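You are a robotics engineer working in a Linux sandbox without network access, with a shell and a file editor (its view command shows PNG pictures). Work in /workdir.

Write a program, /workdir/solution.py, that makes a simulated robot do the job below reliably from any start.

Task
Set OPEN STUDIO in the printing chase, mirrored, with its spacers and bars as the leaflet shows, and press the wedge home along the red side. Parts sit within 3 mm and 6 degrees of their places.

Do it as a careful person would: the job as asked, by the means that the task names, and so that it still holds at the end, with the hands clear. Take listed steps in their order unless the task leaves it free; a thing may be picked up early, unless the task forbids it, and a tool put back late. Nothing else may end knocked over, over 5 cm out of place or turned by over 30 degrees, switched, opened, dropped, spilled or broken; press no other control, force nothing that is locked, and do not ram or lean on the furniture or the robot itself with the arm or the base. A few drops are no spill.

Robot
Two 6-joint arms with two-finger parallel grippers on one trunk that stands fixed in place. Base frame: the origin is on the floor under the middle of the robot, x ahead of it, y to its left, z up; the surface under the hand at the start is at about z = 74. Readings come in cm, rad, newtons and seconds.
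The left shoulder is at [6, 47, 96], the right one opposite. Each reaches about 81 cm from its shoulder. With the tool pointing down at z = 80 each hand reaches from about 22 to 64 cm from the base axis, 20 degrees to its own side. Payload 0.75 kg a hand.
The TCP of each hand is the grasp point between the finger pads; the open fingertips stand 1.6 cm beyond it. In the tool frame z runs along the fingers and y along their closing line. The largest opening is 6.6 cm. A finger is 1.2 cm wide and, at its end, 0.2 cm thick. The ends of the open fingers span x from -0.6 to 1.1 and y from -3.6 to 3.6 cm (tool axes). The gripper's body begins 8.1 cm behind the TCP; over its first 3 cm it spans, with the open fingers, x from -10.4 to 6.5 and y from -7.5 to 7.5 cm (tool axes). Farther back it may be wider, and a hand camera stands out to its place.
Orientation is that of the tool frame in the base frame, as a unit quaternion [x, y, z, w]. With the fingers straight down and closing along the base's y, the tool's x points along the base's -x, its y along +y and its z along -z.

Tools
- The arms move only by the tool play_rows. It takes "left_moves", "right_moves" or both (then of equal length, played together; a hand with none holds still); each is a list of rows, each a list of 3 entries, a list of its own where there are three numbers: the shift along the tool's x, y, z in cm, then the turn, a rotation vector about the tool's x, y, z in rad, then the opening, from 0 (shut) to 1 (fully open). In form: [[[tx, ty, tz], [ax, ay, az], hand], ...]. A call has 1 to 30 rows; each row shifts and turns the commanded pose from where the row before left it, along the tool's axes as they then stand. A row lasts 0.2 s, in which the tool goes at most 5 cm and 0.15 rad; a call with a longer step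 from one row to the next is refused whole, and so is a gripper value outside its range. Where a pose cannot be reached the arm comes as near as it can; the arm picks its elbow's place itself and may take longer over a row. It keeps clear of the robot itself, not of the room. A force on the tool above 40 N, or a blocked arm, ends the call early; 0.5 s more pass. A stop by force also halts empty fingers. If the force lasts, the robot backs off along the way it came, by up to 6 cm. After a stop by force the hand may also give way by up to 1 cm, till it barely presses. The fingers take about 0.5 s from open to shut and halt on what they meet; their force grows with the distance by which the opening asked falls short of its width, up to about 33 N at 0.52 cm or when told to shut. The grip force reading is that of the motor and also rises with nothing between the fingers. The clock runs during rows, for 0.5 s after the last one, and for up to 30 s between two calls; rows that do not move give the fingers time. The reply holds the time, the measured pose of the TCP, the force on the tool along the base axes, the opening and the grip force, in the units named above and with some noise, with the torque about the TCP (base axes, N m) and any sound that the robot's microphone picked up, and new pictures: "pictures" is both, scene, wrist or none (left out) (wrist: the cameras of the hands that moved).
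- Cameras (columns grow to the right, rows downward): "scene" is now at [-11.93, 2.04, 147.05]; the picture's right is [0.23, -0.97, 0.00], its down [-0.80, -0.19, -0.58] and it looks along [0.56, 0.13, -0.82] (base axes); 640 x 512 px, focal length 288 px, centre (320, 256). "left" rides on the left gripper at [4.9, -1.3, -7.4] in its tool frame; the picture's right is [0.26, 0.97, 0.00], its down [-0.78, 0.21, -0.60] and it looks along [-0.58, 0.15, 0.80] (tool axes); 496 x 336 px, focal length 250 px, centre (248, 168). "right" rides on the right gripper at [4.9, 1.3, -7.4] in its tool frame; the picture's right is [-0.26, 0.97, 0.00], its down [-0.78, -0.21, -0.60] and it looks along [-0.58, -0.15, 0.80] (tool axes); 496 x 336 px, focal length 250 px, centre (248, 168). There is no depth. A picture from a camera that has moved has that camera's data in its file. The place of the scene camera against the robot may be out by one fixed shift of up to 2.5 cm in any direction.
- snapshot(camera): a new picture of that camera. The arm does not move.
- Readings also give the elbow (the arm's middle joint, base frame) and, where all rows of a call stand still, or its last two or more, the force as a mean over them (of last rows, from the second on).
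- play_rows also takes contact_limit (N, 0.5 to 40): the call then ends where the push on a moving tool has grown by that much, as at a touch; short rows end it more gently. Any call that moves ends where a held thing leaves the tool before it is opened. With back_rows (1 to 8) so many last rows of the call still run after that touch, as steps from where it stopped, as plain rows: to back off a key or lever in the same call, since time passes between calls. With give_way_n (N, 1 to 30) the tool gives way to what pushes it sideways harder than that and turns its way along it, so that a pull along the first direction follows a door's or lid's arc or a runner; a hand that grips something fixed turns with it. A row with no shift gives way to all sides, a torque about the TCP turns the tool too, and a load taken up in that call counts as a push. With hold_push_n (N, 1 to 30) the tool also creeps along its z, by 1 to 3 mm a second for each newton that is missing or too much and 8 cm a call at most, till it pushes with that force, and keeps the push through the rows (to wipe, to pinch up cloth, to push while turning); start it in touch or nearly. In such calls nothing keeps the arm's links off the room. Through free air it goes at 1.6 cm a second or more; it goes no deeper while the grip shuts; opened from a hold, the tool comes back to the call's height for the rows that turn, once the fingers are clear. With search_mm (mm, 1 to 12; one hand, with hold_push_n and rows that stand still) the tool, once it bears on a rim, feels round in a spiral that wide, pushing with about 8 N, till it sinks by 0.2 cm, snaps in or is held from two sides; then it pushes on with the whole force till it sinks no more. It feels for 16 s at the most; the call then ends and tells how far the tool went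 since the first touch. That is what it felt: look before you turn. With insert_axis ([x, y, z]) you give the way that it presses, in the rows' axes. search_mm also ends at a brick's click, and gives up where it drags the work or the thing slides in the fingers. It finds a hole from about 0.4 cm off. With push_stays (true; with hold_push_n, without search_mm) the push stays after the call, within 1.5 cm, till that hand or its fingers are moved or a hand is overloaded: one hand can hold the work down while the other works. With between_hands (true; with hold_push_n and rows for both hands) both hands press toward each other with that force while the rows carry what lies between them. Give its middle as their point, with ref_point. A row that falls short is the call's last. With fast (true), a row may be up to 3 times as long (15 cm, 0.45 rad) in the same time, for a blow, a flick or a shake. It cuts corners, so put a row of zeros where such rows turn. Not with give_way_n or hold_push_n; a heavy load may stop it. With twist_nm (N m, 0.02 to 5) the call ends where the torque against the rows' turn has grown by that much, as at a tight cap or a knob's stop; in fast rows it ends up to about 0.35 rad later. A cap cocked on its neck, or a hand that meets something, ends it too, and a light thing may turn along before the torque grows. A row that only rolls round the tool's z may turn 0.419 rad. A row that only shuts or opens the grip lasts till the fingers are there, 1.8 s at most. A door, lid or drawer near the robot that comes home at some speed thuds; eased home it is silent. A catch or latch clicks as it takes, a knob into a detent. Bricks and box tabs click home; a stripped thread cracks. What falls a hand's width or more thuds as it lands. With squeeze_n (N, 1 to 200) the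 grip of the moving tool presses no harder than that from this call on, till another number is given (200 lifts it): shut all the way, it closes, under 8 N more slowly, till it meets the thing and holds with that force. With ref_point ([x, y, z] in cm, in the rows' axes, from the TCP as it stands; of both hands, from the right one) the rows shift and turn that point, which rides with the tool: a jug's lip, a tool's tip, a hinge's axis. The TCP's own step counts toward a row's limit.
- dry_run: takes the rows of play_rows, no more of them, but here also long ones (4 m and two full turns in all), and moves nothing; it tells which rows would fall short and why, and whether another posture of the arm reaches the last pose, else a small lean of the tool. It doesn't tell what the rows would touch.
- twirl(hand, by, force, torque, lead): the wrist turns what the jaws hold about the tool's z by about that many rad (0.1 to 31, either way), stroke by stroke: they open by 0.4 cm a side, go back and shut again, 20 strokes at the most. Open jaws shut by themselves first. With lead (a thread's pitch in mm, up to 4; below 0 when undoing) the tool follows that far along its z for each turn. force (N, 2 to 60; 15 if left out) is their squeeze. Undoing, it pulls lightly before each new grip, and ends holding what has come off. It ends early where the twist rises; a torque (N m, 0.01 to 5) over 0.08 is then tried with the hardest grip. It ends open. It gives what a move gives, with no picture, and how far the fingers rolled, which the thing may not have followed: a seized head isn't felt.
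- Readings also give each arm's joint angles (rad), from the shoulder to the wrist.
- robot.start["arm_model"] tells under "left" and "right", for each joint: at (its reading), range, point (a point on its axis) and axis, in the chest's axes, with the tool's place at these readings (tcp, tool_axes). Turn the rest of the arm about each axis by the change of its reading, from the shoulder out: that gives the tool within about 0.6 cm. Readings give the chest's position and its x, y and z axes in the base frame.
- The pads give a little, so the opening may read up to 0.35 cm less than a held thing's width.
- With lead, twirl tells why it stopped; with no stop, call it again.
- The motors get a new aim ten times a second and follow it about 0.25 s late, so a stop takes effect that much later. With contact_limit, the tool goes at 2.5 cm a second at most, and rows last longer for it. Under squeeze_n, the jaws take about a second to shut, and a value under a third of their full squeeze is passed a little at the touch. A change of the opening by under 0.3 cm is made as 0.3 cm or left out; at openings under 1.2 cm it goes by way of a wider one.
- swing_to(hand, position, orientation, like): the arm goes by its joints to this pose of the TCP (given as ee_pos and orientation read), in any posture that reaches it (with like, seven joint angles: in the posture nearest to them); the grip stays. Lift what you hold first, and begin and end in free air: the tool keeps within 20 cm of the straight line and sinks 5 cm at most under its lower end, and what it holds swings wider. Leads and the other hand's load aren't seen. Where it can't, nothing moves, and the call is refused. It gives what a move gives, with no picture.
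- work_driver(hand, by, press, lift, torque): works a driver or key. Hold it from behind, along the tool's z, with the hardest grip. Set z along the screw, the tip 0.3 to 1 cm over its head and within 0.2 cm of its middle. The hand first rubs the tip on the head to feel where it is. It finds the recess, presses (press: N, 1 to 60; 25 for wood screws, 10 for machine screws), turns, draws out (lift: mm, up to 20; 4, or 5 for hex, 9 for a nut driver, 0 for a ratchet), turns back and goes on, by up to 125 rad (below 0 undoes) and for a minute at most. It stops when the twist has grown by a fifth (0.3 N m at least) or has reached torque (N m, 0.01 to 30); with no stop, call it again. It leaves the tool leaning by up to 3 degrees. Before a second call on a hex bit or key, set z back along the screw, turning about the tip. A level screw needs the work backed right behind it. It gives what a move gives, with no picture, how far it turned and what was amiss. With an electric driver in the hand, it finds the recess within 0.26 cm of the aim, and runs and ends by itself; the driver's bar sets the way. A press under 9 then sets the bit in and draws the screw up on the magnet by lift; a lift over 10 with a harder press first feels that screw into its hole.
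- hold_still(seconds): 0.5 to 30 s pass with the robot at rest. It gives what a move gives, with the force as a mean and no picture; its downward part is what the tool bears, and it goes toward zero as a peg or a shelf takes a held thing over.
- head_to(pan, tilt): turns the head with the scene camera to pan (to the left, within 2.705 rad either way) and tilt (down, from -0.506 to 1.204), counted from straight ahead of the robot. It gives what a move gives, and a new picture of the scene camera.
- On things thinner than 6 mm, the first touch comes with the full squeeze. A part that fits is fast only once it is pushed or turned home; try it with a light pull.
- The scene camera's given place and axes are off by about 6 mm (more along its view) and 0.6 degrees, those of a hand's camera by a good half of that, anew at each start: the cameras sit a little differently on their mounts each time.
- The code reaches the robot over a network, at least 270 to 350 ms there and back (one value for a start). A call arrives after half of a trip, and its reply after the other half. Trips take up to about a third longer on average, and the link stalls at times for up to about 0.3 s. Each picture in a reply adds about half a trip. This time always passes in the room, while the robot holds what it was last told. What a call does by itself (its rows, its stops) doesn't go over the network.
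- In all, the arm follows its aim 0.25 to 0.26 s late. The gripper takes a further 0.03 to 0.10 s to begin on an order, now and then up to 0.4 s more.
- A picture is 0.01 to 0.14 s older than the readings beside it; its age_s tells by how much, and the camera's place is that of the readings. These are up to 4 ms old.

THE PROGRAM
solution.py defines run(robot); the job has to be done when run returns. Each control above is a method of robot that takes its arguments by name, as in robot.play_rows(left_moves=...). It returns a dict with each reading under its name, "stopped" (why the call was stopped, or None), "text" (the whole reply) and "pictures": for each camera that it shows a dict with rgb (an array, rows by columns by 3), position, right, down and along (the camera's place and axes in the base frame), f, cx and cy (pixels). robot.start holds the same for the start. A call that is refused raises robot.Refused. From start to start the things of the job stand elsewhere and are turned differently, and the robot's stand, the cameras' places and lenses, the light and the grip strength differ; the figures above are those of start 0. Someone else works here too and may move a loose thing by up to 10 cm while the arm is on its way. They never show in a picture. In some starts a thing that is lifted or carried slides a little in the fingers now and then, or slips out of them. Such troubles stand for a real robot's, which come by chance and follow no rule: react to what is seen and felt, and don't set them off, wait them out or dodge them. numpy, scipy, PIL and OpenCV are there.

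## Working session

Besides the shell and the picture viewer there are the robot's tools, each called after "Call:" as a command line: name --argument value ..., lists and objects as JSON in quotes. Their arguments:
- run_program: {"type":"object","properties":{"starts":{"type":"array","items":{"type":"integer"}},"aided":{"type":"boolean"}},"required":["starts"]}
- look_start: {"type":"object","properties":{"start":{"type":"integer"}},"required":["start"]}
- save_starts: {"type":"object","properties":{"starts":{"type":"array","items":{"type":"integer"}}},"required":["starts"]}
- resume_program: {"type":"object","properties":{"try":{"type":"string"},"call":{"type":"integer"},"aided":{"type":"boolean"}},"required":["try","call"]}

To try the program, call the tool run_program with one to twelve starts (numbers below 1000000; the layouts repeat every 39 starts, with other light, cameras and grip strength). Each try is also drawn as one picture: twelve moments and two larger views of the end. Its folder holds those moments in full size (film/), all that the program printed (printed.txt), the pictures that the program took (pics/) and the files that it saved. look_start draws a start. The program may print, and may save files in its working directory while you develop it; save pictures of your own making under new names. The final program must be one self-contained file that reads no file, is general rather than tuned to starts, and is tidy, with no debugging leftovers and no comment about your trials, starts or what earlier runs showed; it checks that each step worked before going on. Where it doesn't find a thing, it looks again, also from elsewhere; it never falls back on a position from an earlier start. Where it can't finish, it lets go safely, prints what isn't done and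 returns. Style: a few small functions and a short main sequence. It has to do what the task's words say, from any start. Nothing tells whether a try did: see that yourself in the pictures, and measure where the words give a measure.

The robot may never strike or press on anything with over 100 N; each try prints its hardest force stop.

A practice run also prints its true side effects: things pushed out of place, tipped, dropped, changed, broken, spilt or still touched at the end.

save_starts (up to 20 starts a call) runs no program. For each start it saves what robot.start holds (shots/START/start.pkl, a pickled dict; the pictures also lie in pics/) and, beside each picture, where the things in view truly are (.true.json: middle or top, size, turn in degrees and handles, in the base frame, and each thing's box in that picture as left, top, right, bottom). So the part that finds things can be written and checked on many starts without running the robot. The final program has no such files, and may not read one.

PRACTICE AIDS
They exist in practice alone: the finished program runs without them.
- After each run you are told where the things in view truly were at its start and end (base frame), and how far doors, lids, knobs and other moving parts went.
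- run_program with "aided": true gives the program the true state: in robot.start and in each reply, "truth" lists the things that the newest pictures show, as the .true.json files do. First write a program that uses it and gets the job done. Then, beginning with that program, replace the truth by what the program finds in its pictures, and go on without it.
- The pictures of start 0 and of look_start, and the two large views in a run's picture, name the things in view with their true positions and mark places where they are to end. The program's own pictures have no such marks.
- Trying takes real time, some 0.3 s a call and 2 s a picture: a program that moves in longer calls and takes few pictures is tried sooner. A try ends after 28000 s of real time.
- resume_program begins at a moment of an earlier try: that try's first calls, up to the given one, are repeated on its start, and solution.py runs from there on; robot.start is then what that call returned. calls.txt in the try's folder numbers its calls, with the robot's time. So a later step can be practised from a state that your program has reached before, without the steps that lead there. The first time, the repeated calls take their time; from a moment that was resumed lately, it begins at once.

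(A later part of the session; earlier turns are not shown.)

```bash
cd /workdir && cut -c1-200 runs/017_start13/printed.txt | head -20; grep -E "settled|pushed|take|load" runs/017_start13/log.txt | cut -c1-150 | sed -n 1,75p
```

```text
  34 !chase (52.67,3.34,74.81 y-89.9 t0.2) (35.68,3.32,74.81 y-89.8 t0.2)
  48 !trouble the left arm was stopped: out of reach
  57 !chase (36.96,3.96,74.80 y-88.5 t0.0) (35.68,3.32,74.81 y-89.8 t0.2)
  65 !gauge spacer#20 1.74 1.80
  91 !set spacer#20 right 1.85 [-0.15 -0.13 -0.02  0.02 -0.01  0.01] True true(-0.1,-0.1,0.0 y0 t0) ch[36.5, 4.5]-88
 120 !set O#5 left 0.50 [-0.11 -0.07  0.09  0.01  0.01  0.01] True true(-0.1,-0.1,0.1 y0 t0) ch[36.5, 4.5]-88
 144 !set P#14 left 0.62 [-0.15 -0.06  0.21  0.08 -0.02 -0.01] True true(-0.1,-0.1,0.1 y0 t0) ch[36.5, 4.5]-88
 161 !set E#3 left 0.77 [-0.18 -0.07  0.12  0.02  0.    0.  ] True true(-0.1,-0.0,0.1 y0 t0) ch[36.5, 4.5]-88
 183 !set N#11 left 0.30 [-0.18 -0.1   0.09  0.01  0.   -0.  ] True true(-0.0,-0.0,0.1 y0 t0) ch[36.5, 4.5]-88
 194 !gauge spacer#16 1.74 1.80
 196 !stage spacer#16 (46.67,-20.43,75.65 y0.0 t0.0) right 1.71 (30.68,-9.18,74.95 y90.0 t0.0)
 247 !set spacer#16 left 2.45 [-0.23 -0.06  0.05  0.09  0.05 -0.01] True true(-0.2,-0.0,0.0 y-1 t0) ch[36.5, 4.5]-88
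 278 !set bar#18 right 3.80 [ 0.16 -1.19 -0.07 -0.01  0.01  0.01] True true(0.0,-1.1,0.0 y1 t0) ch[36.5, 4.5]-88
 289 !pushed bar#18 [ 0.12 -0.26 -0.07  0.01  0.02  0.03] True true(-0.0,-0.2,0.0 y1 t0) ch[36.5, 4.5]-88
 307 !trouble the left arm was stopped: stopped in row 12 (left hand): the force on the tool passed its limit at 40 N (the readings are from after the stop); the commanded pose is now the measured one
 334 !trouble the left arm was stopped: stopped in row 11 (left hand): the force on the tool passed its limit at 41 N (the readings are from after the stop); the commanded pose is now the measured one
 359 !trouble the left arm was stopped: stopped in row 11 (left hand): the force on the tool passed its limit at 40 N (the readings are from after the stop); the commanded pose is now the measured one
 388 !trouble the left arm was stopped: stopped in row 11 (left hand): the force on the tool passed its limit at 40 N (the readings are from after the stop); the commanded pose is now the measured one
 425 !set S#13 left 1.85 [-0.75 -0.13  0.1   0.01  0.01  0.01] True true(-0.7,-0.1,0.1 y1 t0) ch[37.2, 2.9]-91
 456 !set T#7 left 3.86 [-1.27 -0.25  0.12  0.05 -0.26  0.02] True true(-1.6,-0.3,0.1 y1 t0) ch[37.3, 2.8]-91
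  65 take spacer#20 1.80 1.74 (0.34,-0.02,1.69 y89.7 t179.8)
  78 take spacer#20 3.40 3.28 (0.40,-0.08,1.74 y0.2 t164.9)
  82 load spacer#20 [s0.98 n65 (40.78,-1.56,77.67 y92.1 t0.6)] [-0.03  0.   -0.02 -0.   -0.01 -0.  ]
  85 settled 0.06
  86 settled 0.03
  87 pushed 0.60 (5.90,4.16,1.07 y0.2 t0.3) [-5.2, -2.3, 0.6]
 106 take O#5 3.40 3.28 (0.44,-0.06,1.93 y-179.8 t164.1)
 110 load O#5 [s0.94 n108 (40.91,0.87,78.22 y-88.8 t0.7)] [-0.01  0.01  0.09  0.01  0.    0.  ]
 113 settled 0.06
 115 settled 0.09
 116 pushed 0.10 (3.79,4.20,0.81 y-0.2 t0.7) [-11.7, 12.6, 5.1]
 131 take P#14 3.40 3.28 (0.24,-0.07,1.80 y-0.1 t172.0)
 135 load P#14 [s0.78 n116 (40.68,3.24,78.39 y-88.4 t3.1)] [ 0.06  0.   -0.04  0.01  0.05 -0.  ]
 135 load P#14 [s0.77 n116 (40.67,3.24,78.39 y-88.4 t3.1)] [ 0.06  0.   -0.04  0.01  0.05 -0.  ]
 138 settled 0.06
 139 settled 0.08
 140 pushed 0.15 (1.19,4.24,0.88 y0.1 t0.8) [-12.0, 13.3, 7.0]
 149 take E#3 3.40 3.32 (0.31,-0.08,1.73 y179.8 t179.6)
 153 load E#3 [s0.95 n93 (40.74,5.52,78.44 y-88.4 t3.8)] [ 0.07 -0.02  0.03  0.06  0.03 -0.01]
 155 settled 0.01
 156 settled 0.07
 157 pushed 0.10 (-1.20,4.18,0.69 y0.0 t0.9) [-10.6, 11.9, 5.9]
 170 take N#11 3.40 3.28 (0.40,0.01,1.94 y-179.9 t179.6)
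 173 load N#11 [s0.89 n136 (40.70,7.57,78.80 y-87.9 t0.8)] [-0.12  0.    0.01  0.01 -0.   -0.  ]
 175 load N#11 [s0.85 n135 (40.85,7.96,78.51 y-88.2 t0.3)] [-0.  0. -0. -0. -0.  0.]
 177 settled 0.08
 178 settled 0.08
 179 pushed 0.10 (-3.61,4.19,0.82 y0.3 t0.8) [-9.4, 11.3, 5.8]
 194 take spacer#16 1.80 1.74 (0.31,-0.12,1.75 y90.0 t179.5)
 208 take spacer#16 1.80 1.68 (0.31,0.03,1.72 y90.0 t179.9)
 211 load spacer#16 [s0.99 n47 (30.90,-9.25,78.63 y88.9 t2.4)] [ 0.06 -0.02 -0.12  0.03  0.03  0.02]
 229 take spacer#16 3.40 3.28 (0.24,-0.10,1.76 y-180.0 t157.8)
 232 load spacer#16 [s1.00 n64 (40.60,10.36,77.75 y91.5 t0.6)] [-0.14 -0.    0.09  0.01  0.   -0.  ]
 235 settled 0.03
 240 settled 0.11
 241 pushed 0.45 (-5.89,4.00,1.97 y0.3 t0.5) [-6.4, 8.1, 3.4]
 242 pushed 0.45 (-5.93,4.00,0.68 y0.4 t0.5) [-0.4, 2.4, 3.3]
 243 pushed 0.45 (-5.95,4.09,0.61 y-0.1 t1.2) [-11.4, 9.7, 5.5]
 263 take bar#18 1.70 1.58 (4.72,-0.31,2.48 y-0.2 t172.9)
 266 load bar#18 [s0.98 n31 (37.64,4.34,78.89 y92.4 t7.3)] [ 0.09 -0.02 -0.27  0.02  0.04 -0.  ]
 268 settled 0.06
 272 settled 0.05
 273 pushed 0.70 (0.03,0.63,1.50 y-0.0 t5.7) [6.2, 11.1, -5.3]
 274 pushed 0.70 (0.09,0.61,1.01 y0.2 t0.3) [-5.3, -6.2, 0.3]
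 289 !pushed bar#18 [ 0.12 -0.26 -0.07  0.01  0.02  0.03] True true(-0.0,-0.2,0.0 y1 t0) ch[36.5, 4.5]-88
 297 take S#13 3.40 3.28 (0.41,-0.02,1.84 y0.3 t172.5)
 300 load S#13 [s0.85 n119 (35.56,12.09,78.12 y-88.1 t1.2)] [-0.   -0.   -0.03  0.02 -0.    0.  ]
 301 settled 0.09
 306 settled 0.64
 310 load S#13 [s0.20 n115 (37.57,19.05,78.73 y91.4 t2.5)] [-0.13 -0.01 -0.06 -0.    0.04 -0.02]
 310 load S#13 [s0.97 n102 (37.59,18.52,79.63 y90.9 t2.4)] [-0.53  0.03 -1.03  0.04  0.02 -0.01]
 324 take S#13 3.40 3.28 (0.40,-0.01,1.91 y-0.4 t172.7)
 327 load S#13 [s0.86 n115 (35.39,11.63,78.18 y-88.6 t1.2)] [-0.09  0.   -0.    0.   -0.02 -0.  ]
 328 settled 0.07
 333 settled 0.74
 337 load S#13 [s0.15 n111 (37.80,18.66,78.43 y135.8 t1.1)] [-0.13 -0.01 -0.05  0.01  0.01 -0.01]
 337 load S#13 [s0.95 n99 (38.20,18.33,79.38 y136.6 t1.5)] [-0.5   0.04 -1.06  0.03 -0.01 -0.02]
 348 take S#13 3.40 3.28 (0.31,-0.02,1.79 y-0.1 t172.4)
 351 load S#13 [s0.87 n115 (35.73,11.50,78.42 y-89.1 t1.4)] [-0.    0.01 -0.    0.01 -0.02 -0.  ]
 353 settled 0.09
 358 settled 0.61
 362 load S#13 [s0.19 n112 (37.24,19.25,78.11 y136.1 t4.1)] [-0.13 -0.03  0.11  0.01  0.05 -0.02]
 362 load S#13 [s0.93 n120 (37.70,18.85,79.09 y136.1 t1.2)] [-0.54  0.03 -0.96  0.02 -0.03 -0.01]
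 375 take S#13 3.40 3.28 (0.20,0.03,1.88 y-0.0 t165.0)
 378 load S#13 [s0.80 n113 (36.27,11.48,78.46 y-89.9 t7.8)] [ 0.06  0.02 -0.02  0.02  0.13  0.  ]
 378 load S#13 [s0.86 n97 (36.29,11.35,78.68 y-89.5 t12.3)] [ 0.24  0.   -0.19  0.01  0.21 -0.  ]
 380 load S#13 [s0.90 n97 (36.24,10.85,78.13 y-90.1 t0.1)] [ 0.01 -0.01 -0.02  0.    0.    0.  ]
 382 settled 0.06
 387 settled 0.63
 392 load S#13 [s0.19 n96 (37.61,18.65,79.03 y91.7 t0.8)] [-0.12 -0.05 -0.05 -0.01  0.01 -0.04]
 392 load S#13 [s0.95 n98 (37.66,18.15,79.74 y90.4 t2.6)] [-0.59  0.03 -0.78  0.05  0.01 -0.01]
 405 take S#13 3.40 3.28 (0.25,-0.07,1.79 y179.9 t165.4)
 409 load S#13 [s0.77 n88 (36.17,10.93,78.44 y-89.8 t1.7)] [-0.08  0.01  0.05  0.01 -0.03 -0.  ]
 409 load S#13 [s0.75 n88 (36.17,10.93,78.43 y-89.8 t1.7)] [-0.08  0.01  0.05  0.01 -0.03 -0.  ]
 414 settled 0.17
```

```bash
cd /workdir && wc -l src/*.py && cat src/p1_geom.py src/p2_shapes.py
```

```text
   81 src/dev.py
  134 src/p1_geom.py
  174 src/p2_shapes.py
  355 src/p3_vision.py
  290 src/p4_world.py
  292 src/p5_hand.py
   82 src/p6_survey.py
  184 src/p7_plan.py
  315 src/p8_work.py
 1907 total
"""Set OPEN STUDIO in a printing chase with two arms and their hand cameras.

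Lengths are in cm, angles in rad, and poses are 4x4 matrices in the base frame.  In the frame
of a part as it sits in the chase, x runs along the row, y away from the red side and z up.
"""
import functools
import itertools
import operator
from dataclasses import dataclass

import cv2
import numpy as np
from scipy.spatial.transform import Rotation

inv, norm, rad = np.linalg.inv, np.linalg.norm, np.radians
X, Y, Z = np.eye(3)
RANDOM = np.random.default_rng(0)


class Trouble(Exception):
    """A step did not work as planned."""


class NoWay(Trouble):
    """An arm has not moved, for want of a clear way."""


# ---------------------------------------------------------------- geometry

def shift(*offset):
    """Pose(s) of a pure shift, given as a vector, an array of vectors or three numbers."""
    offset = np.asarray(offset[0] if len(offset) == 1 else offset, float)
    pose = np.zeros(offset.shape[:-1] + (4, 4)) + np.eye(4)
    pose[..., :3, 3] = offset
    return pose


def turn(axis, angle=1.0):
    """Pose(s) of a pure turn by the rotation vector axis * angle."""
    vector = np.asarray(angle, float)[..., None] * axis
    pose = shift(np.zeros(vector.shape))
    pose[..., :3, :3] = Rotation.from_rotvec(vector.reshape(-1, 3)).as_matrix().reshape(vector.shape + (3,))
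    return pose


def apply(pose, points):
    """Points carried by a pose, or by each of several poses."""
    points = np.asarray(points, float)
    origin = pose[..., :3, 3] if points.ndim == 1 else pose[..., None, :3, 3]
    return points @ np.swapaxes(pose[..., :3, :3], -1, -2) + origin


def nudged(pose, twist):
    """The pose shifted by twist[:3] and turned about its own origin by twist[3:] (outer axes)."""
    result = turn(twist[..., 3:]) @ pose
    result[..., :3, 3] = pose[:3, 3] + twist[..., :3]
    return result


def twist_between(start, end):
    """The twist that nudges one pose into the other."""
    spin = Rotation.from_matrix(end[:3, :3] @ start[:3, :3].T).as_rotvec()
    return np.r_[end[:3, 3] - start[:3, 3], spin]


def lever(offset):
    """Matrix that turns a twist about a point into the same twist about the point + offset."""
    matrix = np.eye(6)
    matrix[:3, 3:] = np.cross(np.eye(3), offset).T
    return matrix


def heading(pose):
    return np.arctan2(pose[1, 0], pose[0, 0])


def grid(*axes):
    """All combinations of the given values, one in each row."""
    return np.array(list(itertools.product(*axes)), float)


# ---------------------------------------------------------------- kinematics

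SIDES = {"left": -1, "right": 1}
UPPER_ARM, FOREARM, HAND_LENGTH = np.array([5.955, 0, 30.0]), 30.0, 19.98
JOINT_MIN = np.array([-2.9, -1.6, 0.55, -2.9, 0.3, -2.93])
JOINT_MAX = np.array([2.9, 1.14, 2.7, 2.9, 2.1, 2.93])
DOWN = turn(Y, np.pi)


def shoulder(side):
    return np.array([6.0, -47.0 * side, 96.0])


def joint_frames(side, q):
    """Frames of the six joints and of the tool for the joint angles q (one set or several)."""
    links = (shoulder(side), 0 * Z, UPPER_ARM, FOREARM * Z, 0 * Z, 0 * Z)
    frames = [np.eye(4)]
    for joint, (link, axis) in enumerate(zip(links, joint_axes(side))):
        frames.append(frames[-1] @ shift(link) @ turn(axis, q[..., joint]))
    return frames[1:] + [frames[-1] @ shift(HAND_LENGTH * Z)]


def joint_axes(side):
    return side * Z, Y, Y, side * Z, Y, side * Z


def forward(side, q):
    return joint_frames(side, q)[-1]


def jacobian(side, q):
    """Twist of the tool for a unit change of each joint."""
    *frames, tool = joint_frames(side, q)
    axes = np.array([frame[:3, :3] @ axis for frame, axis in zip(frames, joint_axes(side))])
    return np.c_[np.cross(axes, [tool[:3, 3] - frame[:3, 3] for frame in frames]), axes].T


def inverse(side, pose):
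    """Joint angles, elbow up, for one tool pose or several; a stretched arm if out of reach."""
    x, y, z = np.moveaxis(pose[..., :3, 3] - HAND_LENGTH * pose[..., :3, 2] - shoulder(side), -1, 0)
    upper, crank = norm(UPPER_ARM), np.arctan2(UPPER_ARM[0], UPPER_ARM[2])
    bend = np.arccos(np.clip((x * x + y * y + z * z - upper ** 2 - FOREARM ** 2) / (2 * upper * FOREARM), -1, 1))
    swing = np.arctan2(y, x)
    pitch = np.arctan2(np.hypot(x, y), z) - np.arctan2(FOREARM * np.sin(bend), upper + FOREARM * np.cos(bend))
    wrist = turn(Y, -pitch - bend) @ turn(Z, -swing) @ pose
    return np.stack([side * swing, pitch - crank, bend + crank,
                     side * np.arctan2(wrist[..., 1, 2], wrist[..., 0, 2]),
                     np.arccos(np.clip(wrist[..., 2, 2], -1, 1)),
                     side * np.arctan2(wrist[..., 2, 1], -wrist[..., 2, 0])], -1)


def within_range(q, slack=0.0):
    return ((q > JOINT_MIN - slack) & (q < JOINT_MAX + slack)).all(-1)


# ---------------------------------------------------------------- shapes of the things

TABLE, MAT_HEIGHT = 74.0, 0.8
INNER, FLOOR, RIM = np.array([6.95, 5.95]), -0.45, 0.8      # the chase's well, from its middle
LETTER_WIDTH = dict(O=2.7, P=2.4, E=2.1, N=2.8, S=2.2, T=2.3, U=2.5, D=2.6, I=1.3, A=2.9, R=3.0)
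FACE, SHOULDER = 1.15, 0.93                                 # heights over a letter's middle
LIT = ("steel", "wood")                                     # colours of things known by their bright top
PIXEL = 0.16                                                # of a glyph's bitmap
UPRIGHT, HALF_TURN = np.eye(4), turn(Z, np.pi)


def rectangle(x, y):
    return [(-x, -y), (x, -y), (x, y), (-x, y)]


def glyph_loops(letter):
    """Outline (anticlockwise) and hole of a mirrored glyph, seen from above."""
    a, b, c, t = LETTER_WIDTH[letter] / 2 - 0.08, 1.57, 0.41, 0.63
    i, j, h = a - t, b - t, t / 2
    bowl = [(i, -0.44), (i, -b), (a, -b), (a, b), (c - a, b), (-a, b - c), (-a, c - 0.44), (c - a, -0.44)]
    half = {
        "O": [(c - a, -b), (a - c, -b), (a, c - b), (a, b - c)],
        "N": [(-a, -b), (0.75 - a, -b), (i, 0.56), (i, -b), (a, -b)],
        "I": [(-a, -b), (a, -b), (a, -1.12), (h, -1.12), (h, 1.12), (a, 1.12)],
        "S": [(h - a, -b), (a - h, -b), (a, h - b), (a, -t), (i, -t), (i, -j), (-i, -j), (-i, -h), (a - h, -h),
              (a, 0), (a, b - h)]}
    whole = {
        "P": bowl,
        "R": bowl + [(-0.87, -0.44), (-a, -b), (0.7 - a, -b), (-0.16, -0.44)],
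        "D": [(0.57 - a, -b), (a, -b), (a, b), (0.57 - a, b), (-a, 1), (-a, -1)],
        "E": [(-a, -b), (a, -b), (a, b), (-a, b), (-a, j), (i, j), (i, h), (-0.57, h), (-0.57, -h), (i, -h),
              (i, -j), (-a, -j)],
        "T": [(-h, -b), (h, -b), (h, j), (a, j), (a, b), (-a, b), (-a, j), (-h, j)],
        "U": [(c - a, -b), (a - c, -b), (a, c - b), (a, b), (i, b), (i, -j), (-i, -j), (-i, b), (-a, b),
              (-a, c - b)],
        "A": [(-a, -b), (-i, -b), (-i, -0.69), (i, -0.69), (i, -b), (a, -b), (a, j), (i, b), (-i, b), (-a, j)]}
    outline = whole.get(letter) or half[letter] + [(-x, -y) for x, y in half[letter]]
    low = dict(O=-j, D=-j, P=0.19, R=0.19, A=-0.06).get(letter)
    return [outline] + ([] if low is None else [[(-i, low), (-i, j), (i, j), (i, low)]])


def loop_edges(outline, z, tone=0):
    """Edges as (start, end, normal of the face on their left, of the other face, tone).

    The tone is +1 or -1 where the left is stronger or weaker in the shape's colour than what lies behind.
    """
    return [((*a, z), (*b, z), Z, -Z, tone) for a, b in zip(outline, outline[1:] + outline[:1])]


def prism_edges(outline, low, high, tone=1):
    edges, ends = [], np.array(outline, float)
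    sides = np.cross(np.c_[np.roll(ends, -1, 0) - ends, np.zeros(len(ends))], Z)
    for k, (a, side) in enumerate(zip(ends, sides)):
        b, side, before = ends[(k + 1) % len(ends)], side / norm(side), sides[k - 1] / norm(sides[k - 1])
        for start, end, left, right in (((*a, high), (*b, high), Z, side), ((*a, low), (*b, low), side, -Z),
                                        ((*a, high), (*a, low), side, before)):
            edges += [(start, end, left, right, tone), (end, start, right, left, tone)]
    return edges


class Shape:
    """A rigid model: edges to look for, solid boxes, a colour, and the turns that leave it as it is."""

    def __init__(self, size, colour, edges=None, boxes=None, alike=(UPRIGHT, HALF_TURN), glyph=None):
        self.half, self.colour, self.alike, self.glyph = np.array(size) / 2, colour, np.array(alike), glyph
        edges = edges or prism_edges(rectangle(*self.half[:2]), -self.half[2], self.half[2])
        self.start, self.end, self.left, self.right, self.tone = (np.array(a, float) for a in zip(*edges))
        self.boxes = np.array(boxes or [(-self.half, self.half)], float)
        self.corners = grid(*[(-1, 1)] * 3) * self.half
        self.radius = norm(self.half)

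    def height(self, pose):
        """How far the thing reaches above and below its middle."""
        return np.abs(pose[..., 2, :3]) @ self.half


def letter_shape(letter):
    a, loops = LETTER_WIDTH[letter] / 2, glyph_loops(letter)
    edges = prism_edges(rectangle(a, 1.7), -FACE, SHOULDER, -1) + sum((loop_edges(l, FACE, 1) for l in loops), [])
    boxes = [((-a, -1.7, -FACE), (a, 1.7, SHOULDER)), ((0.08 - a, -1.57, 0), (a - 0.08, 1.57, FACE))]
    size = np.array([int(2 * a / PIXEL), 21])
    bitmap = np.zeros(size[::-1] * 8, np.uint8)
    cv2.fillPoly(bitmap, [np.int32(np.round((np.array(l) / PIXEL + size / 2) * 8 - 0.5)) for l in loops], 255)
    glyph = cv2.GaussianBlur(cv2.resize(np.float32(bitmap), size, interpolation=cv2.INTER_AREA), (0, 0), 0.5)
    alike = (UPRIGHT, HALF_TURN) if letter in "OINS" else (UPRIGHT,)
    return Shape((2 * a, 3.4, 2.3), "light", edges, boxes, alike, glyph)


def wedge_shape():
    profile = [(-0.5, -1.35), (0.5, -1.35), (0.7, -0.7), (0.7, 1.35), (-0.7, 1.35), (-0.7, -0.7)]
    edges = [(*np.roll(edge[:4], 1, 1), 1) for edge in prism_edges(profile, -6.8, 6.8)]
    boxes = [((-6.8, -0.5, -1.35), (6.8, 0.5, 1.35)), ((-6.8, -0.7, -0.7), (6.8, 0.7, 1.35))]
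    return Shape((13.6, 1.4, 2.7), "red", edges, boxes)


def chase_shape():
    """A floor and four walls, chamfered inside; the red wall is at -y."""
    (a, b), (c, d), chamfer = INNER + 1.2, INNER, 0.2
    lip, foot = loop_edges(rectangle(c, d)[::-1], RIM - chamfer), loop_edges(rectangle(c, d), FLOOR)
    red = [(*lip[2][:3], Y, 1), (lip[2][1], lip[2][0], Y, Z, 0), (*foot[0][:4], -1)]
    edges = prism_edges(rectangle(a, b), -RIM, RIM) + lip[:2] + lip[3:] + foot[1:] + red
    boxes = [((-a, -b, -RIM), (a, b, FLOOR))]
    for c, d, top in ((c, d, RIM - chamfer), (c + chamfer, d + chamfer, RIM)):
        boxes += [((-a, -b, -RIM), (-c, b, top)), ((c, -b, -RIM), (a, b, top)),
                  ((-a, -b, -RIM), (a, -d, top)), ((-a, d, -RIM), (a, b, top))]
    return Shape((2 * a, 2 * b, 2 * RIM), "frame", edges, boxes, (UPRIGHT,))


def leaflet_shape():
    """The leaning sheet with its stand, as a flight of thin boxes."""
    low, high = (-5.6, -14.8), (1.8, 14.8)
    corners = [(-21, *low), (21, *low), (21, *high), (-21, *high)]
    front = np.cross(X, np.subtract(corners[2], corners[1]))
    edges = [(a, b, front, -front, 1) for a, b in zip(corners, corners[1:] + corners[:1])]
    steps = np.linspace(low, high, 9)
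    boxes = [((-21, a[0], a[1]), (21, b[0] + 0.4, b[1])) for a, b in zip(steps, steps[1:])]
    return Shape((42, 11.5, 29.6), "paper", edges, boxes + [((-18, -2, -14.8), (18, 5.75, 8))], (UPRIGHT,))


def rolls(axis, count):
    return [flip @ turn(axis, 2 * np.pi * k / count) for k in range(count) for flip in (UPRIGHT, HALF_TURN)]


SHAPES = {letter: letter_shape(letter) for letter in LETTER_WIDTH} | {
    "spacer": Shape((1.8, 3.4, 1.7), "steel", alike=rolls(Y, 2)),
    "bar": Shape((13.6, 1.7, 1.7), "wood", alike=rolls(X, 4)),
    "wedge": wedge_shape(),
    "chase": chase_shape(),
    "letter board": Shape((22, 15, MAT_HEIGHT), "grey"),
    "bar board": Shape((17, 15, MAT_HEIGHT), "grey"),
    "leaflet": leaflet_shape()}


# ---------------------------------------------------------------- shape of the hand

OPENING, TIP, TIP_MIDDLE = 6.6, 1.585, 0.35     # widest gap; z of the fingertips and x of their middle


def finger_section(rise):
    """Corners of a finger's cross-section at a height over its tip; y counts from its inner face."""
    inner, outer = 0.092 * rise, 0.21 + 0.428 * min(rise, 6)
    back, front = -0.14 - 0.344 * rise, 0.84 + 0.204 * rise
    return [(x, y, TIP - rise) for x in (back, front) for y in (inner, outer)]


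def both_fingers(points, width):
    points = np.array(points, float) + Y * width / 2
    return points, points * (1, -1, 1)


def fingertip_shape():
    """The outline that the open fingertips show to their own camera."""
    (back, _, front, outer), (back_up, _, _, outer_up) = finger_section(0), finger_section(3)
    left, right = both_fingers([back_up, back, back, front, outer, outer_up], OPENING)
    ends = np.r_[left[::-1], right].reshape(-1, 2, 3)
    return Shape((2, 8, 4), "light", [(a, b, -Z, Z, -1) for a, b in ends], [(Z * 9, Z * 10)])


@functools.lru_cache(64)
def hand_balls(width):
    """Balls (x, y, z, radius) that fill the hand: fingers, rails, bracket, camera and wrist."""
    corners = np.array([finger_section(rise) for rise in (0, 0.4, 0.8, 1.3, 2, 2.8, 3.7, 4.7, 6, 7.5, 9)])
    finger = np.r_[corners.reshape(-1, 3), (corners[:, :2] + corners[:, 2:]).reshape(-1, 3) / 2]
    fingers = np.vstack(both_fingers(finger, width))
    body = [(grid((-2.4, 0.4), np.linspace(-6.2, 6.2, 7), (-9.5, -11.5)), 1.8),
            (grid((-8.6, -6.6, -4.6), (-0.8, 0.8), (-9.7, -12)), 2.1),
            (grid((3, 5), (-1.8, 0, 1.8), (-9.2, -11.5)), 2.0),
            (grid((0,), (0,), (-14, -17, -20)), 4.5)]
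    return np.vstack([np.c_[points, np.full(len(points), size)] for points, size in [(fingers, 0)] + body])


FINGERTIPS = fingertip_shape()
```

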